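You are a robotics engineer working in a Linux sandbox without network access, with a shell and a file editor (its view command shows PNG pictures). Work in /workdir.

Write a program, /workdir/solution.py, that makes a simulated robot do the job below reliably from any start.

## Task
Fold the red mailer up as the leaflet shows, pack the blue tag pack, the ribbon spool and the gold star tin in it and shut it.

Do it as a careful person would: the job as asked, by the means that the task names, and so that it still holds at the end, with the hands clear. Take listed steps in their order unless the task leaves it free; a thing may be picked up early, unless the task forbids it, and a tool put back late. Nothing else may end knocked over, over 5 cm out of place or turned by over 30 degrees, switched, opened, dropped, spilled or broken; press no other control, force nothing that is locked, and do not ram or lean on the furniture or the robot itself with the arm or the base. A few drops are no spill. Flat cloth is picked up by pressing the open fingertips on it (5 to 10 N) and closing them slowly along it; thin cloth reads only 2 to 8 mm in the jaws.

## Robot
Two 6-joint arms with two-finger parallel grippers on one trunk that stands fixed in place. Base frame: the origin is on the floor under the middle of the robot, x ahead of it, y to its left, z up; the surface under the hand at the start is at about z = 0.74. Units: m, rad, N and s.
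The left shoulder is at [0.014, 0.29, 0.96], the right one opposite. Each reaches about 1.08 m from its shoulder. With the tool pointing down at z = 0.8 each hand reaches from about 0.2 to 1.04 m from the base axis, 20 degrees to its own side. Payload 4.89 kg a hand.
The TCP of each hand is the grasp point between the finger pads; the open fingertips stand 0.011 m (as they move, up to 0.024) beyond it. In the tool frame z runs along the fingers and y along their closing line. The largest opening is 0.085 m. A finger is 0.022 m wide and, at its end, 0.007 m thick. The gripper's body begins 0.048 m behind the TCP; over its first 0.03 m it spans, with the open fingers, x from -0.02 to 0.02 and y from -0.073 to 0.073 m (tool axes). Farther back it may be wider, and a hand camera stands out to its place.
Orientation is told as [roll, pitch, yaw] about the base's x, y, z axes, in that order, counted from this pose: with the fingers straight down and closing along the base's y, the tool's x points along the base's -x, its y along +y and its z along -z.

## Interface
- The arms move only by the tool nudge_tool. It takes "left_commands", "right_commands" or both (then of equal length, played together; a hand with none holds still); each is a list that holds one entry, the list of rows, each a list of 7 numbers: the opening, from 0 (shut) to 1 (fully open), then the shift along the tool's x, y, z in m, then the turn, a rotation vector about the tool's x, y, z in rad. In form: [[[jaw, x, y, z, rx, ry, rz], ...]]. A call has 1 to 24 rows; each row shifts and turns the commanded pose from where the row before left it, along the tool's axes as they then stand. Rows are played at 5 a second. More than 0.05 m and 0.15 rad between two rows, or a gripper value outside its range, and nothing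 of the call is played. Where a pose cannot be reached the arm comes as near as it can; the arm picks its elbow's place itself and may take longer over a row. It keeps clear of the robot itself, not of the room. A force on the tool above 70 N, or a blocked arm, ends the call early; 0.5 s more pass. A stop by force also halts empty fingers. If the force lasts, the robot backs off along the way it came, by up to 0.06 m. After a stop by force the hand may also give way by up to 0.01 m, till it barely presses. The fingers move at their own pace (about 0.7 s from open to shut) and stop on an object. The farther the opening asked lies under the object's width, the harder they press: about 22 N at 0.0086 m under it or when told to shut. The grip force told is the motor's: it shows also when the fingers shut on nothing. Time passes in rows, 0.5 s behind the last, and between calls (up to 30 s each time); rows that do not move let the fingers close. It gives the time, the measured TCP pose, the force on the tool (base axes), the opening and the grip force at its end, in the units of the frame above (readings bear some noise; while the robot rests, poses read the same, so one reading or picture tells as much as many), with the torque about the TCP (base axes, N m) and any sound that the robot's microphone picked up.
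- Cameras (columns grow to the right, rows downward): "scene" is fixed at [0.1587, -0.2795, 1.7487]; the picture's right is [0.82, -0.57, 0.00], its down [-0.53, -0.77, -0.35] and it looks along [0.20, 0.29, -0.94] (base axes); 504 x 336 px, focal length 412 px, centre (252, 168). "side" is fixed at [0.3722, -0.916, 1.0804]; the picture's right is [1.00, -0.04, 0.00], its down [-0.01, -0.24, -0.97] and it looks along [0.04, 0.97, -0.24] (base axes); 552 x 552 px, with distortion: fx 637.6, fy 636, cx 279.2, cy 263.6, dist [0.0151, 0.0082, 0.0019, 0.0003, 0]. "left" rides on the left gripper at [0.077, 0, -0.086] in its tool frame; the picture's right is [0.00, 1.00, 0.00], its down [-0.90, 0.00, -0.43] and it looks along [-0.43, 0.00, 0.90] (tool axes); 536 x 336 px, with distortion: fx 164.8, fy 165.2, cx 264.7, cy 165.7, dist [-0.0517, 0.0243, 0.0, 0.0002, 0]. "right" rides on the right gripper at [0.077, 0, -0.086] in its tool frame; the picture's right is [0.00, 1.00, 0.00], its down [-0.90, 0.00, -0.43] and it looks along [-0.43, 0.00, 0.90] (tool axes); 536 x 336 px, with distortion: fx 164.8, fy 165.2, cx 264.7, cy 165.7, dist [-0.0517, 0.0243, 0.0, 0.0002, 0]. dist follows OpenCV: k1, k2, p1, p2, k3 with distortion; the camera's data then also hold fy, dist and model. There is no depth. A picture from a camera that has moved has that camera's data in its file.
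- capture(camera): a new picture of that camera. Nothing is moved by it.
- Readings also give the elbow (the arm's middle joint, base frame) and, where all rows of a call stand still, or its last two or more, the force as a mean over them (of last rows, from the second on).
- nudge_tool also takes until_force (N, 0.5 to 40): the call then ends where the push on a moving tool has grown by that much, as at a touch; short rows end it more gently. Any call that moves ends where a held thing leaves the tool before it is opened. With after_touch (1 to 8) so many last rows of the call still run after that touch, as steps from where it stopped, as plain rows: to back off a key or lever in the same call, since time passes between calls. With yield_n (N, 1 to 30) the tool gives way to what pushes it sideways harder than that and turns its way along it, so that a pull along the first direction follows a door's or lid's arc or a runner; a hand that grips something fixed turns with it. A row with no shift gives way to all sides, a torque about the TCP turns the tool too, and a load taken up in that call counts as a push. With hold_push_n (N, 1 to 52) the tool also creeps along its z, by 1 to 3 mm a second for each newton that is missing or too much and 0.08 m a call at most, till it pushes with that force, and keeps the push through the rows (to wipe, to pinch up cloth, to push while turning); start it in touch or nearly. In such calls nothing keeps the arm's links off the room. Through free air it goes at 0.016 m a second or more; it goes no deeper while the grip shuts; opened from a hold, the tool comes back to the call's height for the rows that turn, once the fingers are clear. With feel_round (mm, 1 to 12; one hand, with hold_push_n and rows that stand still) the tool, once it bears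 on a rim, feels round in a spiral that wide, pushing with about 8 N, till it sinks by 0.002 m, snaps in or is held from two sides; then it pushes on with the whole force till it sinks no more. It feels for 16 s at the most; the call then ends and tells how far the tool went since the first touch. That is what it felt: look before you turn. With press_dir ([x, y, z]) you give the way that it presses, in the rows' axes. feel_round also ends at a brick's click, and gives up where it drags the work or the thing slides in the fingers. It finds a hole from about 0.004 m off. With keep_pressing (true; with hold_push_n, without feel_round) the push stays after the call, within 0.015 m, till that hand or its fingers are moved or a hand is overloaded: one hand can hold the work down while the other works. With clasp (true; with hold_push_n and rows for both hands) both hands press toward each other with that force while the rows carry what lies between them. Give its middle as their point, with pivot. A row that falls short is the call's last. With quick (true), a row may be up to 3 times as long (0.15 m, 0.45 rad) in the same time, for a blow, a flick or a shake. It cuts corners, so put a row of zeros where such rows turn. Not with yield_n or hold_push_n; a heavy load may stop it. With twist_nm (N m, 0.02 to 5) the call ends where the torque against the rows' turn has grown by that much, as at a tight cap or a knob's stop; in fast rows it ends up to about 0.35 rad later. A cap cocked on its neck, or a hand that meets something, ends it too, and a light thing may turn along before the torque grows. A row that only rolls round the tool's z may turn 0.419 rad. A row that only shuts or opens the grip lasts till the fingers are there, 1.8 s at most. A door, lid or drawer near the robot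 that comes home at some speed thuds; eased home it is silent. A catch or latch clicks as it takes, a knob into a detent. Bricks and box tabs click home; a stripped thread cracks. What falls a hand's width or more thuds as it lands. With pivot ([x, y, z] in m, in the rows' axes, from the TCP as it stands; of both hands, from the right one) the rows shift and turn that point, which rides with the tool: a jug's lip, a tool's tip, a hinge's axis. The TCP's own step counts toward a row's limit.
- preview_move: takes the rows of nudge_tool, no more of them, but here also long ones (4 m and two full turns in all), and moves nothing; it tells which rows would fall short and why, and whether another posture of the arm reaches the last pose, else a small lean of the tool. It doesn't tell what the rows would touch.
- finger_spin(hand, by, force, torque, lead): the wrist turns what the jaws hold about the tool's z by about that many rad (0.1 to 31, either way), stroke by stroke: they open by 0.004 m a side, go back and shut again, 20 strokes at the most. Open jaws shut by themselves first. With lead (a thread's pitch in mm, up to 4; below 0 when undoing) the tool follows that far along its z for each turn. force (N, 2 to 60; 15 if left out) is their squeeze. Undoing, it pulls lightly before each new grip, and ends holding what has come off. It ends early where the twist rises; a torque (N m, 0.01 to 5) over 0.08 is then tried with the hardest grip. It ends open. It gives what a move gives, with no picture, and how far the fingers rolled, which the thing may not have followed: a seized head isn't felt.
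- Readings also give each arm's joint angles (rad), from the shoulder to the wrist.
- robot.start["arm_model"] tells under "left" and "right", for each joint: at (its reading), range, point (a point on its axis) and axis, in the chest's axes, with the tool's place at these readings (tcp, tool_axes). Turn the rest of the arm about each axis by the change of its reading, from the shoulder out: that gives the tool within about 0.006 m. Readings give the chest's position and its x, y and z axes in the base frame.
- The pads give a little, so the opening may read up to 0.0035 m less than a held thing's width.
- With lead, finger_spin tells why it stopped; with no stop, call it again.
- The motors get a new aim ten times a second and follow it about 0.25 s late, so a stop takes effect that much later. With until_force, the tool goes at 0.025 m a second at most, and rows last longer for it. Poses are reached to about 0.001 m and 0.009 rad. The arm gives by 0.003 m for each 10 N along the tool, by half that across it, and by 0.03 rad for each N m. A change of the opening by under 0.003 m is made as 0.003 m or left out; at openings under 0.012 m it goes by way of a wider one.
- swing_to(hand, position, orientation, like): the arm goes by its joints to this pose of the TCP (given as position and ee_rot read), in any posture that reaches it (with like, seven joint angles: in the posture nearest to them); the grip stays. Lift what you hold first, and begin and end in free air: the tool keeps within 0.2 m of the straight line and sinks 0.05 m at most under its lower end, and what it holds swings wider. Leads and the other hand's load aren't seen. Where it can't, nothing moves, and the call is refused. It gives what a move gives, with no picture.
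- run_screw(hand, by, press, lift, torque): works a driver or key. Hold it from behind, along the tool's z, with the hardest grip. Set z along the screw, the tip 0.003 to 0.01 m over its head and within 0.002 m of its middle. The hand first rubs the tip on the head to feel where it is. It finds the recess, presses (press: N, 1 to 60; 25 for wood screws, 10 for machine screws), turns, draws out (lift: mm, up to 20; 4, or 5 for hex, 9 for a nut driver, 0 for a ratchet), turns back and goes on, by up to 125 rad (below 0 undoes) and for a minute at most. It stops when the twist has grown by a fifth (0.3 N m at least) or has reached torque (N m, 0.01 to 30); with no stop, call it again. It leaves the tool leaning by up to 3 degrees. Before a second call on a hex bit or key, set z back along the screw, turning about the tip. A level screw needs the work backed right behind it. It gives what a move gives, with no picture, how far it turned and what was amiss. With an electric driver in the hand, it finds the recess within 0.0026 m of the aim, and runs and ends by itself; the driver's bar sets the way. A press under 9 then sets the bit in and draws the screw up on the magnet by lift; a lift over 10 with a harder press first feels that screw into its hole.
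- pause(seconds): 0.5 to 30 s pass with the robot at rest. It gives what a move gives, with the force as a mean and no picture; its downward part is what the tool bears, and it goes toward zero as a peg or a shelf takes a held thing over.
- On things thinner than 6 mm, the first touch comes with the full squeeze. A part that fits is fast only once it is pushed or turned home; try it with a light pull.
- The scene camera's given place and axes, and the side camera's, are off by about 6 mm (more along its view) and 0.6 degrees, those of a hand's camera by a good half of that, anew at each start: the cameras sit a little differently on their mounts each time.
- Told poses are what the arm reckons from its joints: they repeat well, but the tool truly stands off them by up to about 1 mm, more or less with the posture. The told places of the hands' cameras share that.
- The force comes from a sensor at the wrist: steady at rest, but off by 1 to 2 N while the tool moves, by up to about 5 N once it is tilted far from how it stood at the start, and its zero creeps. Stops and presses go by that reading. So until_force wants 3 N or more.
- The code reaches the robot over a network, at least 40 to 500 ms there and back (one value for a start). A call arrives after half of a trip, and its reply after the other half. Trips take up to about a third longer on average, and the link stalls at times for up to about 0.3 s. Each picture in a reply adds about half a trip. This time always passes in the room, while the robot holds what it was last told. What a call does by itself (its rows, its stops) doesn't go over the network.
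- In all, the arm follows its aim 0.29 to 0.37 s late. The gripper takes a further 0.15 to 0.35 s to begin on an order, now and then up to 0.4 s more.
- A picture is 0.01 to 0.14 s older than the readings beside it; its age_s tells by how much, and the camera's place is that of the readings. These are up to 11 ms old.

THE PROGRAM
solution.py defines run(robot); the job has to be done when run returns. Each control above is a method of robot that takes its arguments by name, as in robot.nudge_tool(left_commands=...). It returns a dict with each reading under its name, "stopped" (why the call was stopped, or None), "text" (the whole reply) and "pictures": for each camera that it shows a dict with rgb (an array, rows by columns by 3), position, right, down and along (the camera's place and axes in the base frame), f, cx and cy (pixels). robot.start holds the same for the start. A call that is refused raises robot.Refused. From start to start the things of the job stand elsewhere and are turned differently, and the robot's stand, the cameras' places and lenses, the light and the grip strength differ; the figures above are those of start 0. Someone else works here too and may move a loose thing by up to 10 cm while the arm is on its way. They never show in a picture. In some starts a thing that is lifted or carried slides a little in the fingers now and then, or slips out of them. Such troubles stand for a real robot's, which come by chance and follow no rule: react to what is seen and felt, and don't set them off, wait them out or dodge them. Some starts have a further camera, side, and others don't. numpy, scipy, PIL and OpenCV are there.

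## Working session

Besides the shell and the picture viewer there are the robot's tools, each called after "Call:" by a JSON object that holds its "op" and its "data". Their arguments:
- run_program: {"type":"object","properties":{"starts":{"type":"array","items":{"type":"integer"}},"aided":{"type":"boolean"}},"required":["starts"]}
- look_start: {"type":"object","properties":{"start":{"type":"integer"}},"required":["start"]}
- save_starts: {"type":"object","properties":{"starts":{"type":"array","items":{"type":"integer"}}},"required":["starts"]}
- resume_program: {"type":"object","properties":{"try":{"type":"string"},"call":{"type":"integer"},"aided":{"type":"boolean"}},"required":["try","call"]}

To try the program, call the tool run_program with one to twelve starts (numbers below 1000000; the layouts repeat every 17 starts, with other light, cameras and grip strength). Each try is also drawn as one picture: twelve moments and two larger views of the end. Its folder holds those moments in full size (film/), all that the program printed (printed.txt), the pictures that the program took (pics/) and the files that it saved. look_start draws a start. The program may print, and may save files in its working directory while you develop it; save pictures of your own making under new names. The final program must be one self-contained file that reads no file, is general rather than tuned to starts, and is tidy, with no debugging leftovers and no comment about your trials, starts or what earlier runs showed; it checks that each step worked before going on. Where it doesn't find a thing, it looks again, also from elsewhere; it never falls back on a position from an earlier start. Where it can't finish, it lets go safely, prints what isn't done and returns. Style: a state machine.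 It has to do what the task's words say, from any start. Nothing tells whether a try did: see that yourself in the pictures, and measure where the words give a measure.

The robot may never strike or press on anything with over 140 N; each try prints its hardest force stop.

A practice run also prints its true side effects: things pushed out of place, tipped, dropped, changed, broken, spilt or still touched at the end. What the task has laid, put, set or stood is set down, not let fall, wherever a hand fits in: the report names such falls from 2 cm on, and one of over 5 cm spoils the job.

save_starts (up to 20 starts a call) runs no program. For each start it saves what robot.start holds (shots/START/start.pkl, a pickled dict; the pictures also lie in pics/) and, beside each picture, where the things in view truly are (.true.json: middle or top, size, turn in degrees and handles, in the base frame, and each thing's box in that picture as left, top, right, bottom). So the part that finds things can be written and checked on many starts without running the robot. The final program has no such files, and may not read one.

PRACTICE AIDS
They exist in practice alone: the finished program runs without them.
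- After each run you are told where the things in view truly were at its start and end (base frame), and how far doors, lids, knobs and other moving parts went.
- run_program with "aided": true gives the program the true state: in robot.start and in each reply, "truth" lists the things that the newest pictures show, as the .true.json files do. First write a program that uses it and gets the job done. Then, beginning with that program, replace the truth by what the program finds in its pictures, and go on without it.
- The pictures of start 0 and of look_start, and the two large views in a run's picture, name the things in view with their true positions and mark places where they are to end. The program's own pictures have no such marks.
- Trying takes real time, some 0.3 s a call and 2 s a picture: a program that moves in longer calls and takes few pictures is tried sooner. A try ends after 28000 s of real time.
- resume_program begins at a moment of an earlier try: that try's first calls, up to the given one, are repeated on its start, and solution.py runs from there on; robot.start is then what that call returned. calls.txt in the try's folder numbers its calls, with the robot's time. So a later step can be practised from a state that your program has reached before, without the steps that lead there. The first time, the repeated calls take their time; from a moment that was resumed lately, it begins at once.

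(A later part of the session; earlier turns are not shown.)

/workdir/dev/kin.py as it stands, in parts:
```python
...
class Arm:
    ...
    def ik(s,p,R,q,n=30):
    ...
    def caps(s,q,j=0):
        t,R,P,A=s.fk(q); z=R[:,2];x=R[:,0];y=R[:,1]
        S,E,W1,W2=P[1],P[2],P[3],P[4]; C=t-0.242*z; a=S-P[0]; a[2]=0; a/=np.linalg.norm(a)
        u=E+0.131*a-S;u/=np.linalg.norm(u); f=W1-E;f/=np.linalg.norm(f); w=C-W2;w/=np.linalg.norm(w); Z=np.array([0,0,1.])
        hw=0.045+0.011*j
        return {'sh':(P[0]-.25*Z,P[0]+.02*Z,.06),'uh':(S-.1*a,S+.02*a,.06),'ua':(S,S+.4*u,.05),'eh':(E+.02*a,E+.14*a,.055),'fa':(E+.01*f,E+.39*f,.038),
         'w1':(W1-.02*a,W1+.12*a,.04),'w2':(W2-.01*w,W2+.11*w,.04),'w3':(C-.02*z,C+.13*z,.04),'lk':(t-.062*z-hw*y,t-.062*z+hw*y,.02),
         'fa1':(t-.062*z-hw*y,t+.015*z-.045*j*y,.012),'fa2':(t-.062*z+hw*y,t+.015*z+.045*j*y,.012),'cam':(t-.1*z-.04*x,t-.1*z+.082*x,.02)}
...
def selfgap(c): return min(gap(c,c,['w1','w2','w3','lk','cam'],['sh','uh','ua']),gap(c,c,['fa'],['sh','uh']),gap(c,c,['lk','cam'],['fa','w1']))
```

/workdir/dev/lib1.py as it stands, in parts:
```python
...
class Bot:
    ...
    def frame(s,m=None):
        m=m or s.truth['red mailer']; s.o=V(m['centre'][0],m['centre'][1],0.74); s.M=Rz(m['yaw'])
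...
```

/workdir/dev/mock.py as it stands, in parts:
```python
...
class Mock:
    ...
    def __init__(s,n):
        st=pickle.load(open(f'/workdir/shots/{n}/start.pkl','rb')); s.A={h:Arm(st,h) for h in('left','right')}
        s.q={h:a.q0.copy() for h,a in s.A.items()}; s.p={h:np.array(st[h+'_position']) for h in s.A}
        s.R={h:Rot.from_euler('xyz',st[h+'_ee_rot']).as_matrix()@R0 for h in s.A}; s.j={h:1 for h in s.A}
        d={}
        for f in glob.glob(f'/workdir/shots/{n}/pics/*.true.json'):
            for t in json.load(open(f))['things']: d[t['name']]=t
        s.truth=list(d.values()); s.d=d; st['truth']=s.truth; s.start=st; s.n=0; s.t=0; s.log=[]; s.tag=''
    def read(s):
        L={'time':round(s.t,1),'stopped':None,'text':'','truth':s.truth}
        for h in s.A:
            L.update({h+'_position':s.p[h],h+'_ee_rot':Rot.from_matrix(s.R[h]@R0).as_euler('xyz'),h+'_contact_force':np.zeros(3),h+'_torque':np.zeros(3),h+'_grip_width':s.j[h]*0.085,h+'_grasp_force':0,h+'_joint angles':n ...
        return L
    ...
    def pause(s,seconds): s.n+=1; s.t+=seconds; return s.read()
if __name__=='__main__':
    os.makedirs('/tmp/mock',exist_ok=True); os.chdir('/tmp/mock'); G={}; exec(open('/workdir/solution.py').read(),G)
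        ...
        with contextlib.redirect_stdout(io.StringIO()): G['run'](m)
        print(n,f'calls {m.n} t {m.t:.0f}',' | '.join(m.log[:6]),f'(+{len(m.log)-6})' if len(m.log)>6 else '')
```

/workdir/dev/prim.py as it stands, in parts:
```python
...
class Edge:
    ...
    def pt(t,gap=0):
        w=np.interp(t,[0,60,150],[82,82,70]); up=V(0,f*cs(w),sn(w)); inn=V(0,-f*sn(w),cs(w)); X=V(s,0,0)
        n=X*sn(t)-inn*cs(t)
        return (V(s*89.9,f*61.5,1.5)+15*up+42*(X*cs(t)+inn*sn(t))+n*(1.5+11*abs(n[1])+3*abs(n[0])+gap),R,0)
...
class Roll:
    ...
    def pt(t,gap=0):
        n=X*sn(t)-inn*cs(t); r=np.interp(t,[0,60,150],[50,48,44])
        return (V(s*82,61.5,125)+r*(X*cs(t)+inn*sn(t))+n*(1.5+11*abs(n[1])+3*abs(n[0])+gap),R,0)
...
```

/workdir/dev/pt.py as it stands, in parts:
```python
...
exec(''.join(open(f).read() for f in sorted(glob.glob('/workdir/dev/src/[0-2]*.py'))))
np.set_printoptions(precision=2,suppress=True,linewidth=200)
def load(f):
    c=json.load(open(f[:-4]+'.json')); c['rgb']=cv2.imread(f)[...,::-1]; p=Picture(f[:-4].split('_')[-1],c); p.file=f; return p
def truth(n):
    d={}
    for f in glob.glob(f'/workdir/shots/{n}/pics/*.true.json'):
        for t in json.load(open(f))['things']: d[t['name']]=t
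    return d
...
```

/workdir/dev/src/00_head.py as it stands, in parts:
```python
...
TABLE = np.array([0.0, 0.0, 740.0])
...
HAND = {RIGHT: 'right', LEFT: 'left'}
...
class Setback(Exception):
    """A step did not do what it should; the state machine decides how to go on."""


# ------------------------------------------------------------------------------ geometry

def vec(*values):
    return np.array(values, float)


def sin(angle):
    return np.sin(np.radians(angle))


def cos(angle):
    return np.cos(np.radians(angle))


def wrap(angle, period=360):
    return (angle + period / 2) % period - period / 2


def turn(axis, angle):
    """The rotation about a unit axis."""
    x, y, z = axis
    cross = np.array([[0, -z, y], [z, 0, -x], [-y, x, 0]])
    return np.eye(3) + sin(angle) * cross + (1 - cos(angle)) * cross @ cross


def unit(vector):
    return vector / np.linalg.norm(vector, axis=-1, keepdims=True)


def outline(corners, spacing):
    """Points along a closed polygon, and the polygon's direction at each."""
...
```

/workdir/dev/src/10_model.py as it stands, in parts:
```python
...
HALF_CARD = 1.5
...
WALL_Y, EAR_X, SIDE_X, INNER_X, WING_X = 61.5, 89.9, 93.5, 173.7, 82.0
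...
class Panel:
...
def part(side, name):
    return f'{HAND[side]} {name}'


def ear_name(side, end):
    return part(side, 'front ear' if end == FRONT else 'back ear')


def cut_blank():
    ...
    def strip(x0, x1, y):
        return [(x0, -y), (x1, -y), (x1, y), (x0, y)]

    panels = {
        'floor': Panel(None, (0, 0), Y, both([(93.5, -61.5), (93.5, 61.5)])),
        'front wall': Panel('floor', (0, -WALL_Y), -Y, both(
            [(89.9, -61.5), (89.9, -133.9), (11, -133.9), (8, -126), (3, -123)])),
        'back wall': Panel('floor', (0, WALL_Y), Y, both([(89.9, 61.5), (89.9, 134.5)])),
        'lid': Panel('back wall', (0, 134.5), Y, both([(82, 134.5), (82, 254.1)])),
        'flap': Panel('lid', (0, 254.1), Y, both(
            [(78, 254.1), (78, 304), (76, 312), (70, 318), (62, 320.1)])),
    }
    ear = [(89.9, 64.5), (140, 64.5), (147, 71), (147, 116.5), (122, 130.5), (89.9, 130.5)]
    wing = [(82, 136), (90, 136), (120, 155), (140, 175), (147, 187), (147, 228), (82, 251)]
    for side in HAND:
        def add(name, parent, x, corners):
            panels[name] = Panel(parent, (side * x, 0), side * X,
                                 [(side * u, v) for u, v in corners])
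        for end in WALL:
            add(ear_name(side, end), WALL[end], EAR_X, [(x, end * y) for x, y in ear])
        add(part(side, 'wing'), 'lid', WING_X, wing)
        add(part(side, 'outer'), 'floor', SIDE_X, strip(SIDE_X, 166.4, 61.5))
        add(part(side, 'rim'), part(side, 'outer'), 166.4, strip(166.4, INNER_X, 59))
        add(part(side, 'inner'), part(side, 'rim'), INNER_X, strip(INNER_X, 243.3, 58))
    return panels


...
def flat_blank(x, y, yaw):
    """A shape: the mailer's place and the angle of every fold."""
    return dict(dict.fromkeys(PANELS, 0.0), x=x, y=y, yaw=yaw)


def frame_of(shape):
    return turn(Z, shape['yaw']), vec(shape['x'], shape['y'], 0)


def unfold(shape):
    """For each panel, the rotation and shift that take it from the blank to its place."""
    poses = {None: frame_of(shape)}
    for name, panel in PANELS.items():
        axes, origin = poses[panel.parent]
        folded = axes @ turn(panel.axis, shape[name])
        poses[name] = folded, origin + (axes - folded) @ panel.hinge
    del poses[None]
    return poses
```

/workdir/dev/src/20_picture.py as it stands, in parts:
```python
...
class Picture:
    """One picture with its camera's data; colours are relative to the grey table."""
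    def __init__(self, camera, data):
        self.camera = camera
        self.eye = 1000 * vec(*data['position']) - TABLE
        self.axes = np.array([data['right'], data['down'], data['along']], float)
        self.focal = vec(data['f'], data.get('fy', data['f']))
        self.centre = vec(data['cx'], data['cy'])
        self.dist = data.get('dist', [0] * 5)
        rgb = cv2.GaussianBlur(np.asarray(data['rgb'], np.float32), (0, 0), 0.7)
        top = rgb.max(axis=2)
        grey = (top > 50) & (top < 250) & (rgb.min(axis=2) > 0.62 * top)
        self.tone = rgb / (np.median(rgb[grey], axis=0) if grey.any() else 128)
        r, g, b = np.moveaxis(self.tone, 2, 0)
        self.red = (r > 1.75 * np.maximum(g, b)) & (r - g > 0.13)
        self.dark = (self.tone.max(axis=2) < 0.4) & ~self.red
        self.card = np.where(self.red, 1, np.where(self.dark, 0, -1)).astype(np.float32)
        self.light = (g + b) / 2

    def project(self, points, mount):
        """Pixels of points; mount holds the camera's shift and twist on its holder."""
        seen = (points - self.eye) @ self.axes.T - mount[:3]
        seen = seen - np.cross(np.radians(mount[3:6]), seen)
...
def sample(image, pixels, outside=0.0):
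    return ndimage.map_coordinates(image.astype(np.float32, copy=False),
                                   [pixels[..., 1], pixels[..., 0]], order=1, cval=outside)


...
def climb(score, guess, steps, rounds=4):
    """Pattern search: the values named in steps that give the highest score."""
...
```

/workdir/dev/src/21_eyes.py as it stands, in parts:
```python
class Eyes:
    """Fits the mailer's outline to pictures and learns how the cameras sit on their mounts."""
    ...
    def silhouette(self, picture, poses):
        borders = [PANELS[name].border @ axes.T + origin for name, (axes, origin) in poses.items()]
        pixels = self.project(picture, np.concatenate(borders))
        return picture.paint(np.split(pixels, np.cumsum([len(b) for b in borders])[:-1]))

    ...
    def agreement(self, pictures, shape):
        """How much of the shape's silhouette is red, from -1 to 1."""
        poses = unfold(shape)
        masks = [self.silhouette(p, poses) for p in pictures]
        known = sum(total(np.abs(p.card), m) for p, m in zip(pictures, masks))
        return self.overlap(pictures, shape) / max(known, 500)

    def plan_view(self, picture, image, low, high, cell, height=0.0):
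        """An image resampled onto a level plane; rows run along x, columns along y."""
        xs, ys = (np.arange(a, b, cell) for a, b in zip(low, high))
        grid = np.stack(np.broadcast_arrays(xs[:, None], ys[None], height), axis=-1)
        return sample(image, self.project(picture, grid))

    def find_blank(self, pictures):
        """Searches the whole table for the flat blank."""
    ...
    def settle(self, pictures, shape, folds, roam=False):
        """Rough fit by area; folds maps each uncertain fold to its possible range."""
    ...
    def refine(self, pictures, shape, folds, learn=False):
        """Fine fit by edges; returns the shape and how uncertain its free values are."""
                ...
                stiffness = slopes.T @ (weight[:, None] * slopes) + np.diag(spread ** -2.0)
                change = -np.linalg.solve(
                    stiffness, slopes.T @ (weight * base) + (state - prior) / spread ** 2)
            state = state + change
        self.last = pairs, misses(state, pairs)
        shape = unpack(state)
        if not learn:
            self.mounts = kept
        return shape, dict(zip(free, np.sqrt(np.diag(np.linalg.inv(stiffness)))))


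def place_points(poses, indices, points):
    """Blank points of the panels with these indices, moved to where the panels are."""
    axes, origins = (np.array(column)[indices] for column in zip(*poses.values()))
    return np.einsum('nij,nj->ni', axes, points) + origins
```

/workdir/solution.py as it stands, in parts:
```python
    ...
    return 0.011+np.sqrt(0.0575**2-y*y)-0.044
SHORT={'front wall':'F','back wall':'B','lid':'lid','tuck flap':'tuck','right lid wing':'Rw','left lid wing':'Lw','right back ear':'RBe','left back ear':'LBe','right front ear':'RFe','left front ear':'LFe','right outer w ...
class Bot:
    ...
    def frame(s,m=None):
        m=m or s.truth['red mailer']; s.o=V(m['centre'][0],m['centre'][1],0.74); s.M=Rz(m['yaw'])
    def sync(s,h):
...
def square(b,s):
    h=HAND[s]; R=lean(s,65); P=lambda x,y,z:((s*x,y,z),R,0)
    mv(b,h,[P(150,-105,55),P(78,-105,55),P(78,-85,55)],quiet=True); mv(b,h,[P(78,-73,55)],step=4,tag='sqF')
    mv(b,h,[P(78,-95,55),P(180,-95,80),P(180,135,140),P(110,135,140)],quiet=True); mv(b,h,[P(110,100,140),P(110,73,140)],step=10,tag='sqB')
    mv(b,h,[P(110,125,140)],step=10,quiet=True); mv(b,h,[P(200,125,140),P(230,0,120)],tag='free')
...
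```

```bash
cd /workdir && python3 - <<'E'
import re
f='dev/src/10_model.py'; s=open(f).read()
s=s.replace("""            [(78, 254.1), (78, 304), (76, 312), (70, 318), (62, 320.1)])),""","""            [(77, 254.1), (77, 303), (74, 312), (68, 318), (60, 320.1)])),""")
s=s.replace("""    ear = [(89.9, 64.5), (140, 64.5), (147, 71), (147, 116.5), (122, 130.5), (89.9, 130.5)]
    wing = [(82, 136), (90, 136), (120, 155), (140, 175), (147, 187), (147, 228), (82, 251)]""",
"""    ear = [(89.9, 64.5), (141, 64.5), (146.5, 71), (146.5, 116), (122, 130.5), (89.9, 130.5)]
    wing = [(82, 136.5), (90, 138.5), (106, 145.5), (120, 156), (133, 169), (146, 189),
            (146, 224.5), (82, 247.5)]
    inner = [(INNER_X, -58), (243.3, -55.5), (243.3, 55.5), (INNER_X, 58)]""")
s=s.replace("strip(INNER_X, 243.3, 58))","inner)").replace("strip(SIDE_X, 166.4, 61.5)","strip(SIDE_X, 166.4, 62.5)")
s+='''
# ----------------------------------------------------------------------------- the goods

THICKNESS, BOARD = 16.0, 8.0


class Good:
    """A flat thing to pack: gripped across its width, set down at spot with a leaning hand."""

    def __init__(self, name, colour, width, length, spot, lean):
        self.name, self.colour, self.width, self.length = name, colour, width, length
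        self.spot, self.lean = vec(*spot, 2 * HALF_CARD), lean
        self.round = width == length
        if self.round:
            corners = [(cos(a), sin(a), 0) for a in range(0, 360, 8)]
        else:
            corners = [(1, -1, 0), (1, 1, 0), (-1, 1, 0), (-1, -1, 0)]
        points, directions = outline(np.array(corners) * vec(width, length, 0) / 2, 4)
        self.points, self.normals = points + 1.8 * directions, np.cross(directions, Z)


PACK = Good('blue tag pack', 'blue', 45, 75, (-16, 4), 5)
SPOOL = Good('ribbon spool', 'white', 54, 54, (18, 29), 18)
TIN = Good('gold star tin', 'gold', 50, 50, (18, -25), 0)
GOODS = {good.name: good for good in (PACK, SPOOL, TIN)}
PACK_ASIDE = -47.0


'''
open(f,'w').write(s.replace("    return poses\n\n\n\n#","    return poses\n\n\n#"))

f='dev/src/20_picture.py'; s=open(f).read()
s=s.replace("""        self.light = (g + b) / 2
""","""        self.light = (g + b) / 2
        self.plain = ~self.dark & (self.tone.min(axis=2) > 0.75 * self.tone.max(axis=2))
        self.colour = {'blue': (b - r) / (b + r + 0.1), 'gold': (g - b) / (g + b + 0.1),
                       'white': 0.6 * np.log(self.tone.min(axis=2) + 0.1)}
""")
open(f,'w').write(s)

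f='dev/src/21_eyes.py'; s=open(f).read()
s=s.replace("""        return shape, dict(zip(free, np.sqrt(np.diag(np.linalg.inv(stiffness)))))

""",'''        return shape, dict(zip(free, np.sqrt(np.diag(np.linalg.inv(stiffness)))))

    def find_good(self, pictures, good, low=(100, -800), high=(1100, 800)):
        """The spot that stands out most in the good's colour, and by how much."""
        cell = 2.5
        dx, dy = cell * np.mgrid[-24:25, -24:25]
        radius, sector = np.hypot(dx, dy), np.degrees(np.arctan2(dy, dx)) // 45
        rim = good.width / 2 if good.round else np.hypot(good.width, good.length) / 2
        around = (radius > rim + 6) & (radius < rim + 14)
        body = (radius > 9) & (radius < good.width / 2 - 3)
        best, top = None, -np.inf
        for picture in pictures:
            view = self.plan_view(picture, picture.colour[good.colour], low, high, cell, 22.0)

            def mean(mask):
                return cv2.filter2D(view, -1, (mask / mask.sum()).astype(np.float32))

            inside = np.min([mean(body & (sector // 2 == k)) for k in range(-2, 2)], axis=0)
            score = inside - np.max([mean(around & (sector == k)) for k in range(-4, 4)], axis=0)
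            if good.colour == 'white':
                score = np.minimum(2 * score, inside - mean(radius < 4))
            seen = self.plan_view(picture, np.ones(picture.red.shape), low, high, cell, 22.0)
            score *= ndimage.minimum_filter(seen, int(2 * rim / cell))
            _, value, _, (column, row) = cv2.minMaxLoc(score)
            if value > top:
                best, top = vec(low[0] + row * cell, low[1] + column * cell, BOARD), value
        return best, top

    def fit_good(self, pictures, good, near, heights):
        """Fits a good's edges to close pictures; gives its foot, its heading and the contrast."""
        def score(trial):
            axes = turn(Z, trial['yaw'])
            foot = good.points @ axes.T + vec(trial['x'], trial['y'], trial['z'])
            normals, contrast = good.normals @ axes.T, []
            for picture in pictures:
                facing = (normals * (picture.eye - foot)).sum(axis=1, keepdims=True) > 0
                points = np.concatenate([foot + THICKNESS * Z, foot + THICKNESS * Z * ~facing])
                at = self.project(picture, points)
                across = unit(self.project(picture, points + np.tile(normals, (2, 1))) - at)
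                step = [sample(picture.tone[..., k], at + across, np.nan)
                        - sample(picture.tone[..., k], at - across, np.nan) for k in range(3)]
                contrast.append(np.nan_to_num(np.linalg.norm(step, axis=0)) ** 0.5)
            return np.mean(contrast)

        steps = {'x': 3, 'y': 3} if good.round else {'x': 3, 'y': 3, 'yaw': 4}
        fits = []
        for z in heights:
            guesses = sorted((dict(x=near[0] + dx, y=near[1] + dy, z=z, yaw=yaw)
                              for dx in range(-8, 9, 4) for dy in range(-8, 9, 4)
                              for yaw in ([0] if good.round else range(0, 180, 10))), key=score)
            fits += [climb(score, guess, steps) for guess in guesses[-3:]]
        best, top = max(fits, key=lambda fit: fit[1])
        return vec(best['x'], best['y'], best['z']), best['yaw'], top

    def find_room(self, pictures, shape, goods):
        """A place for the mailer that both arms work well at, on the table and clear of things."""
        low, high, cell = vec(-100, -900), vec(1500, 900), 10.0
        table = sum(self.plan_view(p, np.where(p.plain | p.red, 1, np.where(p.dark, -0.3, -1)),
                                   low, high, cell) for p in pictures) > 0
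        table = ndimage.binary_closing(table, iterations=4)
        poses = unfold(shape)
        leaflet = np.zeros(table.shape, bool)
        for p in pictures:
            blank = cv2.dilate(self.silhouette(p, poses), np.ones((15, 15), np.uint8))
            leaflet |= self.plan_view(p, p.red & (blank == 0), low, high, cell) > 0.9
        leaflet = ndimage.binary_opening(leaflet)
        things = np.zeros(table.shape, bool)
        for foot in goods:
            things[tuple(np.round((foot[:2] - low) / cell).astype(int))] = True

        rests = [(0, -160), (60, -160), (150, -100), (265, -30), (265, 30)]
        sweep = [(0, 150), (150, 150), (260, 90), (390, 0)]
        spread = [(150, -130), (243, -60), (270, -40), (270, 40), (243, 60), (90, -130)]
        needs = [(~table, rests, 20), (leaflet, sweep, 70), (things, spread, 85)]
        places = np.array([(x, y, yaw) for x in range(460, 781, 10) for y in range(-100, 341, 10)
                           for yaw in range(-110, -69, 5)], float)
        cost = (((places - (620, 130, -90)) / (100, 150, 12)) ** 2).sum(axis=1)
        cost += (((places[:, :2] - (shape['x'], shape['y'])) / 250) ** 2).sum(axis=1)
        c, s = cos(places[:, 2]), sin(places[:, 2])
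        for obstacles, points, margin in needs:
            if obstacles.any():
                room = cell * ndimage.distance_transform_edt(~obstacles)
                for x, y in points + [(-x, y) for x, y in points]:
                    at = places[:, :2] + np.stack([c * x - s * y, s * x + c * y], axis=1)
                    free = sample(room, ((at - low) / cell)[:, ::-1])
                    cost += (np.maximum(margin - free, 0) / 8) ** 2
        return places[np.argmin(cost)]

''')
open(f,'w').write(s)
E
cat > dev/src/30_arms.py <<'E'
# -------------------------------------------------------------------------------- moving

Pose = namedtuple('Pose', 'tip axes gap', defaults=(None, None))
OPEN = 85.0
HANGING = np.diag([-1.0, 1.0, -1.0])


def overhang(gap):
    """How far the fingertips stand beyond the TCP."""
    return np.sqrt(57.5 ** 2 - (gap / 2 - 5.7) ** 2) - 33


def pointing(along, camera):
    """Tool axes with the fingers along one direction and the camera toward another."""
    z = unit(along)
    x = unit(camera - z * (camera @ z))
    return np.stack([x, np.cross(z, x), z], axis=1)


def leaning(side, outward, forward=0, camera=-Y):
    """Tool axes of a hanging hand whose wrist leans to its own side and to the front."""
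    return turn(X, forward) @ pointing(-side * sin(outward) * X - cos(outward) * Z, camera)


def rows_between(poses):
    rows = []
    for a, b in zip(poses, poses[1:]):
        shift = (b.tip - overhang(b.gap) * b.axes[:, 2]) - (a.tip - overhang(a.gap) * a.axes[:, 2])
        twist = Rotation.from_matrix(a.axes.T @ b.axes).as_rotvec()
        rows.append(vec(np.clip(b.gap / OPEN, 0, 1), *(shift @ a.axes / 1000), *twist).tolist())
    return [rows]


class Arms:
    """Moves the fingertips through poses in a chosen frame; None in a pose means unchanged."""

    def __init__(self, robot):
        self.robot, self.reading = robot, robot.start
        self.frame = np.eye(3), np.zeros(3)
        self.aim = {side: Pose(None, None, min(self.width(side), OPEN)) for side in HAND}
        self.clicks = 0
        for side in HAND:
            self.rebase(side)

    def call(self, tool, **arguments):
        try:
            return getattr(self.robot, tool)(**arguments)
        except self.robot.Refused as refusal:
            raise Setback(f'{tool} was refused: {refusal}') from None

    def picture(self, camera):
        return Picture(camera, self.call('capture', camera=camera)['pictures'][camera])

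    def wait(self, seconds):
        self.reading = self.call('pause', seconds=seconds)

    def read(self, side, name):
        return np.array(self.reading[f'{HAND[side]}_{name}'], float)

    def width(self, side):
        return 1000 * self.read(side, 'grip_width')

    def force(self, side):
        return self.read(side, 'contact_force') @ self.frame[0]

    def rebase(self, side):
        """Counts the next move from where the hand really is."""
        axes = Rotation.from_euler('xyz', self.read(side, 'ee_rot')).as_matrix() @ HANGING
        gap = self.aim[side].gap
        tcp = 1000 * self.read(side, 'position') - TABLE
        self.aim[side] = Pose(tcp + overhang(gap) * axes[:, 2], axes, gap)

    def pose(self, side):
        (axes, origin), aim = self.frame, self.aim[side]
        return Pose((aim.tip - origin) @ axes, axes.T @ aim.axes, aim.gap)

    def plan(self, paths, step):
        """Cuts the hands' paths into equal numbers of short steps in the table's frame."""
        axes, origin = self.frame
        steps = {side: [self.aim[side]] for side in paths}
        for goals in zip(*paths.values()):
            legs, count = [], 1
            for side, goal in zip(paths, goals):
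                start = steps[side][-1]
                shift = axes @ goal.tip + origin - start.tip
                twist = np.zeros(3) if goal.axes is None else Rotation.from_matrix(
                    start.axes.T @ axes @ goal.axes).as_rotvec()
                widen = 0 if goal.gap is None else goal.gap - start.gap
                legs.append((side, start, shift, twist, widen))
                count = max(count, (np.linalg.norm(shift) + abs(widen) / 7) / step,
                            np.linalg.norm(twist) / 0.141)
            count = int(np.ceil(count))
            for side, start, shift, twist, widen in legs:
                for share in np.arange(1, count + 1) / count:
                    turned = start.axes @ Rotation.from_rotvec(share * twist).as_matrix()
                    steps[side].append(
                        Pose(start.tip + share * shift, turned, start.gap + share * widen))
        return steps

    def move_both(self, paths, step=40, laden=False, **options):
        """Plays the paths together and tells whether a touch ended them."""
        steps = self.plan(paths, step)
        done, count = 0, len(next(iter(steps.values()))) - 1
        while done < count:
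            batch = {side: [self.aim[side], *steps[side][done + 1:done + 25]] for side in steps}
            self.reading = self.call('nudge_tool', **options, **{
                f'{HAND[side]}_commands': rows_between(poses) for side, poses in batch.items()})
            stop, text = self.reading['stopped'] or '', self.reading['text']
            self.clicks += text.count('click')
            short = 'out of reach' in text
            for side, poses in batch.items():
                self.aim[side] = poses[-1]
                if stop or short or 'hold_push_n' in options:
                    self.rebase(side)
            expect(not short, 'a pose is out of reach')
            if 'held thing left' in stop and not laden:
                done += max(1, int(re.search(r'row (\d+)', stop)[1]) - 1)
            elif 'as much as was asked' in stop:
                return True
            else:
                expect(not stop, stop)
                done += 24
        return False

    def move(self, side, poses, **options):
        return self.move_both({side: poses}, **options)

    def glide_both(self, paths, **options):
        """A move that ends at rest in free air."""
        self.move_both({side: [*poses, poses[-1]] for side, poses in paths.items()}, **options)
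        for side in paths:
            self.rebase(side)

    def glide(self, side, poses, **options):
        self.glide_both({side: poses}, **options)

    def grip(self, side, gap, rows=4):
        """Opens or shuts the fingers where they are."""
        self.move(side, [self.pose(side)._replace(gap=gap)] * rows)

    def press(self, side, force, rows, gap=None, **options):
        """Presses straight down with a force."""
        here = self.pose(side)
        self.move(side, [Pose(here.tip, None, gap)] * rows, hold_push_n=force,
                  press_dir=(-Z @ here.axes).tolist(), **options)

    def reaches(self, side, poses):
        steps = self.plan({side: poses}, 40)[side]
        steps = [steps[k] for k in np.linspace(0, len(steps) - 1, 13).round().astype(int)]
        try:
            reply = self.call('preview_move', **{f'{HAND[side]}_commands': rows_between(steps)})
        except Setback:
            return False
        return 'would fall short' not in reply['text']


E
python3 - <<'E'
f='/workdir/dev/src/00_head.py'; s=open(f).read()
s=s.replace('''decides how to go on."""

''','''decides how to go on."""


def expect(condition, trouble):
    if not condition:
        raise Setback(trouble)

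''')
open(f,'w').write(s)
E
cat > tmp/t.py <<'E'
exec(open('/workdir/dev/pt.py').read())
for n in range(17):
    P=[load(f'shots/{n}/pics/000_{c}.png') for c in('scene','left','right')]
    e=Eyes(); s0=e.find_blank(P); s,sg=e.refine(P,s0,{},learn=True); d=truth(n); o=f'{n} '; G=[]
    t=time.time()
    for g in GOODS.values():
        c,v=e.find_good(P,g); G.append(c); o+=f" {np.linalg.norm(c[:2]-vec(*d[g.name]['centre'][:2])*1e3):.0f}/{v:.2f}"
    t1=time.time(); r=e.find_room(P,s,G)
    print(o,'mad %.2f'%np.median(abs(e.last[1])),'from %.0f %.0f %.0f'%(s['x'],s['y'],s['yaw']),'room',r,'%.1f %.1f'%(t1-t,time.time()-t1))
E
python3 tmp/t.py
```

```text
0  6/0.32 2/0.28 1/0.24 mad 0.11 from 327 93 -74 room [530. 120. -90.] 1.1 0.0
1  7/0.28 2/0.24 1/0.27 mad 0.12 from 367 100 -62 room [590. 130. -90.] 1.1 0.0
2  6/0.33 5/0.22 3/0.30 mad 0.14 from 341 142 -96 room [510. 190. -90.] 1.1 0.0
3  5/0.36 1/0.20 2/0.26 mad 0.11 from 382 91 -62 room [590. 120. -90.] 1.1 0.0
4  4/0.29 2/0.20 1/0.28 mad 0.11 from 321 150 -105 room [550. 160. -85.] 1.2 0.0
5  4/0.29 3/0.27 2/0.29 mad 0.14 from 428 117 -87 room [590. 130. -90.] 1.2 0.0
6  0/0.27 4/0.22 0/0.21 mad 0.13 from 425 111 -95 room [590. 120. -90.] 1.2 0.0
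7  5/0.24 5/0.36 4/0.14 mad 0.11 from 395 161 -89 room [590. 170. -90.] 1.3 0.0
8  6/0.29 3/0.27 4/0.22 mad 0.13 from 457 168 -73 room [600. 140. -90.] 1.4 0.0
9  5/0.32 3/0.31 7/0.26 mad 0.12 from 442 98 -80 room [590. 150. -90.] 1.4 0.0
10  14/0.29 1/0.14 2/0.23 mad 0.12 from 370 64 -120 room [590. 110. -90.] 1.4 0.0
11  9/0.32 2/0.23 8/0.19 mad 0.11 from 408 104 -85 room [590. 120. -90.] 1.4 0.0
12  6/0.36 5/0.17 3/0.21 mad 0.12 from 319 169 -79 room [560. 140. -90.] 1.3 0.0
13  10/0.24 5/0.39 2/0.25 mad 0.13 from 455 184 -89 room [600. 160. -90.] 1.3 0.0
14  6/0.31 3/0.27 2/0.26 mad 0.11 from 448 253 -84 room [580. 230. -90.] 1.3 0.0
15  7/0.31 0/0.22 1/0.23 mad 0.12 from 404 255 -68 room [570. 240. -90.] 1.3 0.0
16  3/0.30 2/0.23 1/0.27 mad 0.12 from 698 134 -129 room [720.  80. -95.] 1.3 0.0
```

```bash
cd /workdir && cat > dev/src/40_paths.py <<'E'
# --------------------------------------------------------------------------------- paths

def parked(side):
    """Clear of the mailer, with the camera on it."""
    return Pose(vec(side * 170, -50, 200), leaning(side, 30, 8), 0)


class Edge:
    """A flat panel's free edge, worked with the inner face of the outer finger."""

    TILT = 10

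    def __init__(self, hinge, outward, length, camera):
        self.hinge, self.outward, self.length = vec(*hinge, HALF_CARD), outward, length
        self.axes = pointing(-sin(self.TILT) * outward - cos(self.TILT) * Z, camera)
        self.across = cos(self.TILT) * outward - sin(self.TILT) * Z

    def point(self, angle, radius, under=0.0):
        along = cos(angle) * self.outward + sin(angle) * Z
        normal = sin(angle) * self.outward - cos(angle) * Z
        return self.hinge + radius * along + under * normal

    def finger(self, point, gap):
        return Pose(point - self.across * gap / 2, self.axes, gap)


def pinching(hinge, outward, angle, radius, camera, gap=0):
    """Fingers over the end of a panel that stands at an angle to the table."""
    along = cos(angle) * outward + sin(angle) * Z
    return Pose(hinge + radius * along, pointing(-along, camera), gap)


def carrying_lid(side, angle):
    """The flap pinched, with the back wall and the lid raised in one line."""
    ridge = vec(side * 15, WALL_Y, HALF_CARD) + 193.6 * vec(0, cos(angle), sin(angle))
    return pinching(ridge, Y, 80 + 0.35 * angle, 44, side * X)


def carrying_side(side, angle, inner, radius=32, gap=0):
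    """The inner wall pinched, with the outer wall raised."""
    rim = vec(side * SIDE_X, 0, HALF_CARD) + 79.5 * vec(side * cos(angle), 0, sin(angle))
    return pinching(rim, side * X, inner, radius, -Y, gap)


def poking(root, side, inward, angle, radius, axes, clear=0):
    """Shut fingers on the outer face of a tab that swings about an upright hinge."""
    normal = side * sin(angle) * X - cos(angle) * inward
    reach = HALF_CARD + 11 * abs(normal[1]) + 3 * abs(normal[0]) + clear
    along = side * cos(angle) * X + sin(angle) * inward
    return Pose(root + radius * along + reach * normal, axes, 0)


def poking_ear(side, end, angle, clear=0):
    wall = np.interp(angle, (60, 150), (90, 78))
    root = vec(side * EAR_X, end * (WALL_Y + 15 * cos(wall)), HALF_CARD + 15 * sin(wall))
    inward = vec(0, -end * sin(wall), cos(wall))
    return poking(root, side, inward, angle, 42, leaning(side, 47), clear)


def poking_wing(side, angle, clear=0):
    radius = np.interp(angle, (0, 60, 150), (50, 48, 44))
    root = vec(side * WING_X, WALL_Y, 125)
    return poking(root, side, -Y, angle, radius, leaning(side, 68), clear)


def straddling_side(side, outer, inner, forward=0):
    """One fingertip at each of two points (x, z) of the section through a side wall."""
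    (x, z), (dx, dz) = (vec(*outer) + inner) / 2, vec(*outer) - inner
    dz /= cos(forward)
    return Pose(vec(side * x, 0.8 * forward, z + 11 * sin(forward)),
                leaning(side, np.degrees(np.arctan2(-dz, dx)), forward), np.hypot(dx, dz))


def rolling(side, angle, radius, height, forward=25):
    """One finger backs the outer wall; the other turns the inner wall down from upright."""
    rim = np.interp(angle, (0, 130, 180), (0, 14, 60))
    contact = (vec(SIDE_X - 7.3 * sin(rim), 74.4 + 7.3 * cos(rim))
               + radius * vec(-sin(angle), cos(angle)) + HALF_CARD * vec(cos(angle), sin(angle)))
    return straddling_side(side, (96, height), contact, forward)


def on_lid(lid, along, inward):
    """A point (y, z) given along the lid from its hinge and inward from its plane."""
    return LID_HINGE[1:] + along * vec(-sin(lid), cos(lid)) - inward * vec(cos(lid), sin(lid))


def on_flap(lid, flap, radius, off=HALF_CARD):
    return on_lid(lid, LID + radius * cos(flap) + off * sin(flap),
                  radius * sin(flap) - off * cos(flap))


def straddling_lid(side, back, front, outward=20):
    """One fingertip at each of two points (y, z) of the section through the lid."""
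    span = back - front
    tilt = np.degrees(np.arctan2(span[1], span[0]))
    tip = vec(side * 10, *(back + front) / 2) + 11 * sin(outward) * turn(X, tilt)[:, 2]
    return Pose(tip, leaning(side, outward, tilt, side * X), np.hypot(*span))


def bending_flap(side, lid, flap):
    front = on_flap(lid, flap, np.interp(flap, (50, 107), (54, 42)),
                    HALF_CARD + 7 * max(0, cos(flap)))
    return straddling_lid(side, front + 54 * vec(cos(lid), sin(lid)), front)


def lowering_lid(side, lid, flap, behind, radius):
    """One finger lowers the lid, the other keeps the flap turned in."""
    return straddling_lid(side, on_lid(lid, LID - behind, -HALF_CARD), on_flap(lid, flap, radius))


def pressing_lid(side, lid, behind, span):
    back = on_lid(lid, LID - behind, -HALF_CARD)
    return straddling_lid(side, back, back - span)


E
cat > dev/src/50_bench.py <<'E'
# ---------------------------------------------------------------------------- basic skills

class Bench:
    """What is known of the mailer, and the skills that several states share."""

    def __init__(self, robot):
        self.arms, self.eyes = Arms(robot), Eyes()
        self.shape = None
        self.loose = set()
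        self.holder = None

    def pictures(self, cameras=('scene', 'left', 'right')):
        return [self.arms.picture(camera) for camera in cameras]

    def adopt(self, shape):
        self.shape, self.arms.frame = shape, frame_of(shape)

    def look(self, folds=None, cameras=('scene', 'left', 'right')):
        """Measures the mailer; folds maps each changed fold to (lowest, expected, highest)."""
        folds = folds or {}
        self.loose |= set(folds)
        guess = dict(self.shape, **{name: span[1] for name, span in folds.items()})
        ranges = {name: span[::2] for name, span in folds.items()}
        for roam in (False, True):
            pictures = self.pictures(('scene', 'left', 'right') if roam else cameras)
            shape = self.eyes.settle(pictures, guess, ranges, roam)
            shape, doubt = self.eyes.refine(pictures, shape, sorted(self.loose))
            if self.eyes.agreement(pictures, shape) > 0.8 and max(doubt[k] for k in PLACE) < 2:
                return self.adopt(shape)
        raise Setback('the mailer does not look as it should')

    def park(self, *sides):
        for side in sides:
            tip = self.arms.pose(side).tip
            if np.linalg.norm(tip - parked(side).tip) > 8:
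                self.arms.glide(side, [Pose(vec(*tip[:2], max(tip[2], 130))), parked(side)])

    def pin(self, side, spot, axes, force=30, height=2 * HALF_CARD):
        """Holds the mailer down with shut fingers until that hand moves again."""
        low = height + 3 + 7 * np.hypot(*axes[:2, 2])
        self.arms.glide(side, [Pose(vec(*spot, height + 16), axes, 0), Pose(vec(*spot, low))])
        self.arms.press(side, force, 4, keep_pressing=True)
        self.holder = side, 'pin'
        expect(self.arms.force(side)[2] > force / 2, 'the holding hand bears on nothing')

    def unpin(self):
        """Takes the holding hand off the mailer and returns its side."""
        (side, way), self.holder = self.holder, None
        here = self.arms.pose(side)
        if way == 'astride':
            self.arms.grip(side, 30)
            self.arms.glide(side, [Pose(here.tip - 30 * here.axes[:, 2])])
            self.arms.glide(side, [Pose(here.tip - 110 * here.axes[:, 2])])
        else:
            self.arms.glide(side, [Pose(here.tip + 32 * Z)], step=16)
        if way == 'floor':
            self.arms.glide(side, [Pose(vec(0, -15, 40)), Pose(vec(side * 150, -15, 140))])
        return side

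    def clear(self):
        if self.holder:
            self.unpin()
        self.park(LEFT, RIGHT)

    def hold(self, side, way):
        """One hand holds the mailer in the named way, the other waits and looks."""
        if self.holder == (side, way):
            return
        self.clear()
        if way == 'strip':
            self.pin(side, (side * 160, 0), leaning(side, 32), 35)
        elif way == 'floor':
            self.arms.glide(side, [Pose(vec(side * 150, -15, 140), leaning(side, 40)),
                                   Pose(vec(0, -15, 40))])
            self.pin(side, (0, 30), leaning(side, 40))
        elif way == 'inside':
            axes = leaning(side, 15, camera=side * X)
            self.arms.glide(side, [Pose(vec(side * 46, -8, 130), axes),
                                   Pose(vec(side * 46, -4, 40))])
            self.pin(side, (side * 46, -4), axes)
        elif way == 'rim':
            axes = leaning(side, 24, camera=side * X)
            self.arms.glide(side, [Pose(vec(side * 130, -30, 125), axes)])
            self.pin(side, (side * 97, -15), axes, 35, 74)
        else:
            self.sit_astride(side)
        self.holder = side, way
        self.look(cameras=('left', 'right'))

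    def sit_astride(self, side):
        """Grips a finished side wall and presses on its rim with the palm."""
        axes = leaning(side, 0, 27)
        self.arms.glide(side, [Pose(vec(side * 90, -3, 21) - back * axes[:, 2], axes, 30)
                               for back in (110, 4)])
        self.arms.press(side, 10, 6)
        self.arms.grip(side, 0, 6)
        self.arms.press(side, 25, 4, keep_pressing=True)
        expect(6 < self.arms.width(side) < 15, 'the side wall is not between the fingers')

    def crease(self, side, edge, preload=9):
        """Pushes against a flat panel's edge and lifts it by friction until its crease gives."""
        gap = 25.5
        foot = edge.point(0, edge.length + 7, HALF_CARD)
        self.arms.glide(side, [edge.finger(foot + height * Z, gap) for height in (30, 6)])
        touched = self.arms.move(side, [edge.finger(foot - 4 * Z, gap)], step=3, until_force=3)
        level = self.arms.pose(side).tip[2] + edge.across[2] * gap / 2
        expect(touched and level < 4, 'no free table beside the edge')

        def at(angle, push, sink=0.0):
            point = edge.point(angle, edge.length - push) + (level - HALF_CARD - sink) * Z
            return edge.finger(point, gap)

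        self.arms.move(side, [at(0, push, 1) for push in (-3, 0, preload / 2, preload, preload)]
                       + [at(a, preload, 0.5)
                          for a in (1, 2.5, 4.5, 7, 10, 14, 18, 23, 28, 34, 40, 46, 52, 58)])
        self.arms.glide(side, [at(a, preload) for a in (50, 40, 32)] + [at(30, -12)])

    def push_up(self, side, edge, angle, depth):
        """Gets a finger under a creased panel and pushes it up."""
        gap = 42.5
        beside = edge.point(0, edge.length + 8)
        path = [edge.finger(beside + height * Z, gap) for height in (25, 5)]
        for a in [*range(15, angle, 8), angle]:
            deep = np.interp(a, (15, 40, 80), (10, 12, depth)) * edge.axes[:, 2]
            path.append(edge.finger(edge.point(a, edge.length, HALF_CARD) + deep, gap))
        self.arms.move(side, path)

    def take_edge(self, side, edge):
        """Pushes a creased panel nearly upright and pinches it."""
        self.push_up(side, edge, 80, 22)
        point = edge.point(80, edge.length - 22)
        self.arms.move(side, [Pose(point - (gap / 2 - HALF_CARD) * edge.across, None, gap)
                              for gap in (34, 25.5, 17, 8.5)] + [Pose(point, None, 0)] * 5)
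        self.expect_card(side)

    def expect_card(self, side):
        expect(1.5 < self.arms.width(side) < 6, 'the card is not between the fingers')

    def let_go(self):
        """Opens both hands a little, draws them back the way they point and parks them."""
        self.holder = None
        for side in HAND:
            try:
                self.arms.rebase(side)
                here, width = self.arms.pose(side), self.arms.width(side)
                if np.linalg.norm(here.tip - parked(side).tip) > 8:
                    self.arms.grip(side, min(OPEN, width + 18) if width > 1 else 0)
                    self.arms.glide(side, [Pose(here.tip - 70 * here.axes[:, 2])], step=20)
                    tip = self.arms.pose(side).tip
                    over = tip[1] > -20 and abs(tip[0]) < 170
                    if over:
                        self.arms.glide(side, [Pose(vec(*tip[:2], 285)),
                                               Pose(vec(side * 190, -30, 285))])
                self.park(side)
            except Setback as setback:
                print(f'the {HAND[side]} hand could not get clear: {setback}')


E
cat > dev/src/60_job.py <<'E'
# --------------------------------------------------------------------- the state machine

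class Job(Bench):
    """Each state does one step, checks it and returns the next state with its arguments."""

    ATTEMPTS = 4

    def __init__(self, robot):
        super().__init__(robot)
        self.visits = Counter()
        self.attempt = 0
        self.place = None
        self.goods = {}
        self.packed = []

    def run(self, state=('search',)):
        while state:
            self.attempt = self.visits[state]
            self.visits[state] += 1
            label = ' '.join([state[0].replace('_', ' ')] + [HAND.get(a, a) for a in state[1:]])
            if self.attempt == self.ATTEMPTS:
                self.let_go()
                print(f'Not done: "{label}" and the steps after it.')
                return
            print(label)
            try:
                state = self.step(state)
            except Setback as setback:
                print(f'  setback: {setback}')
                self.let_go()
        print('The mailer is folded, packed and shut.')

    def step(self, state):
        return getattr(self, state[0])(*state[1:])

    def face(self, x, y):
        """Lays the next moves out around a point of the table, square to the robot."""
        self.arms.frame = turn(Z, -90), vec(np.clip(x, 540, 700), np.clip(y, -150, 250), 0)

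    def search(self):
        """Finds the flat blank, from new viewpoints if need be."""
        if self.attempt:
            self.face(560, (100, 250, -150)[self.attempt - 1])
            self.arms.glide_both({side: [parked(side)] for side in HAND})
            pictures = self.pictures()
        else:
            self.face(560, 100)
            pictures = [Picture(*item) for item in self.arms.robot.start['pictures'].items()
                        if item[0] != 'side']
        self.shape = self.eyes.find_blank(pictures)
        expect(self.eyes.agreement(pictures, self.shape) > 0.6, 'no flat blank in sight')
        return 'survey',

    def survey(self):
        """Views the blank from several poses, which also calibrates the cameras."""
        axes, origin = frame_of(self.shape)
        self.face(*(origin + 100 * axes[:, 1])[:2])
        pictures = []
        for view in (lambda side: Pose(vec(side * 160, -30, 230), leaning(side, 28, 0, side * X), 0),
                     lambda side: Pose(vec(side * 170, -40, 150), leaning(side, 10), 0),
                     parked):
            self.arms.glide_both({side: [view(side)] for side in HAND})
            pictures += self.pictures(('left', 'right'))
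        pictures += self.pictures(('scene',))
        self.shape = self.eyes.find_blank(pictures[-3:])
        shape, doubt = self.eyes.refine(pictures, self.shape, [], learn=True)
        expect(min(self.eyes.agreement([p], shape) for p in pictures[:-1]) > 0.8
               and max(doubt.values()) < 2, 'the views of the blank disagree')
        self.adopt(shape)
        sightings = {name: self.eyes.find_good(pictures[-3:], good) for name, good in GOODS.items()}
        self.goods = {name: foot for name, (foot, score) in sightings.items() if score > 0.1}
        self.place = self.eyes.find_room(pictures, shape, self.goods.values())
        return 'raise_lid',

    def raise_lid(self):
        """Lifts the lid by its flap, slides the blank to the work place, creases the back wall."""
        side, arms = LEFT, self.arms
        if self.attempt:
            self.look({'back wall': (0, 0, 100), 'flap': (0, 0, 60)})
            if self.shape['back wall'] > 60:
                return 'set_back_wall',
        edge = Edge((side * 15, WALL_Y + DEPTH + LID), Y, FLAP, side * X)
        bracing = leaning(-side, 42)
        arms.glide_both({-side: [Pose(vec(-side * 20, 185, 120), bracing, 0)],
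                         side: [Pose(vec(side * 60, 270, 150), edge.axes, 25.5)]})
        self.look()
        self.pin(-side, (-side * 20, 185), bracing)
        if self.shape['flap'] < 15:
            self.crease(side, edge, 9 + self.attempt)
        self.take_edge(side, edge)
        self.unpin()
        self.pin(-side, (-side * 20, 20), bracing, 20)
        arms.move(side, [carrying_lid(side, a) for a in range(4, 61, 7)])
        self.expect_card(side)
        self.slide_to(dict(self.shape, **dict(zip(PLACE, self.place))))
        arms.move(side, [carrying_lid(side, a) for a in (50, 40, 32)])
        self.unpin()
        self.pin(-side, (-side * 160, 0), leaning(-side, 32), 35)
        self.holder = -side, 'strip'
        arms.move(side, [carrying_lid(side, a) for a in (*range(40, 132, 7), 131, 131)])
        self.expect_card(side)
        arms.wait(3)
        arms.move(side, [carrying_lid(side, a) for a in range(123, 76, -8)])
        arms.grip(side, 42)
        here = arms.pose(side)
        arms.glide(side, [Pose(here.tip - 50 * here.axes[:, 2]), Pose(vec(side * 170, -20, 280))])
        self.park(side)
        self.look({'back wall': (0, 72, 100), 'flap': (-10, 12, 60)})
        expect(self.shape['back wall'] > 60, 'the back wall did not stay up')
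        return 'set_back_wall',

    def slide_to(self, shape):
        """Both hands take the mailer along to a new place."""
        (axes, origin), target = self.arms.frame, frame_of(shape)[1]
        shift, swing = (target - origin) @ axes, wrap(shape['yaw'] - self.shape['yaw'])
        count = int(np.linalg.norm(shift) / 15 + abs(swing) / 4) + 2
        shares = np.arange(1, count + 1) / count
        poses = {side: self.arms.pose(side) for side in HAND}
        self.arms.move_both({
            side: [Pose(turn(Z, k * swing) @ pose.tip + k * shift, turn(Z, k * swing) @ pose.axes)
                   for k in shares] for side, pose in poses.items()})
        self.adopt(shape)

    def set_back_wall(self):
        """Bends the back wall far over, so that it springs back to upright."""
        side, arms = LEFT, self.arms
        self.hold(-side, 'strip')
        behind = WALL_Y + 75 + 193 * max(0, cos(self.shape['back wall']))

        def at(angle):
            return Pose(vec(side * 15, WALL_Y + 6, HALF_CARD) + 60 * vec(0, cos(angle), sin(angle)))

        arms.glide(side, [Pose(vec(side * 215, -20, 150), leaning(side, 0, 0, side * X), 0),
                          Pose(vec(side * 215, behind, 130)), Pose(vec(side * 15, behind, 125))])
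        arms.move(side, [Pose(vec(side * 15, 110, 100))], step=20)
        arms.move(side, [at(a) for a in (*range(85, 160, 8), 163, 168 + 2 * self.attempt)], step=15)
        arms.wait(5)
        arms.glide(side, [at(a) for a in range(160, 90, -10)]
                   + [Pose(vec(side * 15, 90, 100)), Pose(vec(side * 15, 140, 130)),
                      Pose(vec(side * 215, 140, 140)), Pose(vec(side * 215, -20, 160))])
        self.park(side)
        self.look({'back wall': (50, 92, 110),
                   **{ear_name(s, BACK): (-70, -38, 10) for s in HAND}})
        expect(self.shape['back wall'] > 86, 'the back wall leans back')
        return 'set_front_wall',

    def set_front_wall(self):
        """Creases the front wall and bends it far over, so that it springs back to upright."""
        side, arms = RIGHT, self.arms
        if self.attempt:
            self.look({'front wall': (0, 0, 110)})
        self.hold(-side, 'floor')
        edge = Edge((side * 35, -WALL_Y), -Y, FRONT_HEIGHT, side * X)
        arms.glide(side, [Pose(vec(side * 190, -150, 150), edge.axes, 25.5),
                          Pose(vec(side * 35, -150, 90))])
        if self.shape['front wall'] < 15:
            self.crease(side, edge, 9 + self.attempt)
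        self.push_up(side, edge, 88, 12)
        gap, axes = 17, leaning(side, 0, 20, side * X)

        def at(angle):
            return Pose(edge.point(angle, 60, HALF_CARD) + gap / 2 * vec(0, cos(20), sin(20)),
                        axes, gap)

        arms.move(side, [at(a) for a in (*range(100, 163, 7), 168 + 2 * self.attempt)])
        arms.wait(5)
        arms.glide(side, [at(a) for a in range(156, 85, -10)]
                   + [Pose(at(86).tip + 50 * Z), Pose(vec(side * 150, -90, 150))])
        self.park(side)
        self.look({'front wall': (0, 92, 110),
                   **{ear_name(s, FRONT): (-70, -38, 10) for s in HAND}})
        expect(self.shape['front wall'] > 86, 'the front wall leans out')
        return 'fold_ears', RIGHT

    def fold_ears(self, side):
        """Turns both ears of one side in, past square for their spring."""
        arms = self.arms
        self.hold(-side, 'inside')
        arms.glide(side, [Pose(vec(side * 200, -10, 125), leaning(side, 47))])
        for end in (BACK, FRONT):
            start = poking_ear(side, end, -50, 8)
            arms.glide(side, [Pose(vec(side * 190, start.tip[1], 40)), start])
            arms.move(side, [poking_ear(side, end, a) for a in (*range(-50, 146, 15), 152)])
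            arms.wait(4)
            arms.glide(side, [poking_ear(side, end, a) for a in (135, 115, 95, 75)]
                       + [Pose(poking_ear(side, end, 75).tip + vec(side * 70, 0, 15))])
        self.park(side)
        ears = [ear_name(side, end) for end in WALL]
        self.look(dict.fromkeys(ears, (-50, 88, 110)))
        expect(min(self.shape[ear] for ear in ears) > 60, 'an ear sticks out')
        return ('fold_ears', LEFT) if side == RIGHT else ('raise_side', LEFT)

    def raise_side(self, side):
        """Creases the inner wall, then lifts the outer wall by it."""
        arms, outer, inner = self.arms, part(side, 'outer'), part(side, 'inner')
        if self.attempt:
            self.look({outer: (0, 0, 70), inner: (0, 0, 70)})
        self.hold(-side, 'inside')
        if self.shape[outer] < 25:
            edge = Edge((side * INNER_X, 0), side * X, INNER_HEIGHT, -Y)
            arms.glide(side, [Pose(vec(side * 235, -10, 100), edge.axes, 25.5)])
            if self.shape[inner] < 15:
                self.crease(side, edge, 8.5 + self.attempt)
            self.take_edge(side, edge)
            arms.move(side, [carrying_side(side, a, 80 + a / 8) for a in (*range(16, 87, 7), 86, 86)])
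            self.expect_card(side)
            arms.glide(side, [carrying_side(side, *pose) for pose in (
                (86, 90, 32, 21), (86, 90, 32, 21), (70, 85, 45, 25), (55, 80, 60, 25),
                (45, 70, 85, 30))], step=15)
            self.park(side)
            self.look({outer: (0, 42, 70), inner: (0, 26, 70)})
            expect(self.shape[outer] > 25, 'the outer wall did not stay up')
        return 'roll_side', side

    def roll_side(self, side):
        """Rolls the inner wall over the ears and presses its tabs into the floor's slots."""
        arms = self.arms
        outer, rim, inner = (part(side, name) for name in ('outer', 'rim', 'inner'))
        self.hold(-side, 'inside')
        arms.glide(side, [straddling_side(side, (246, 104), (215, 130)),
                          straddling_side(side, (242, 26), (205, 78))])
        arms.move(side, [straddling_side(side, (172, 26), (135, 78)),
                         straddling_side(side, (137, 36), (100, 88))], step=15)
        arms.move(side, [straddling_side(side, (116, 47), (80, 98)),
                         rolling(side, 50, 42, 60, 0)], step=10)
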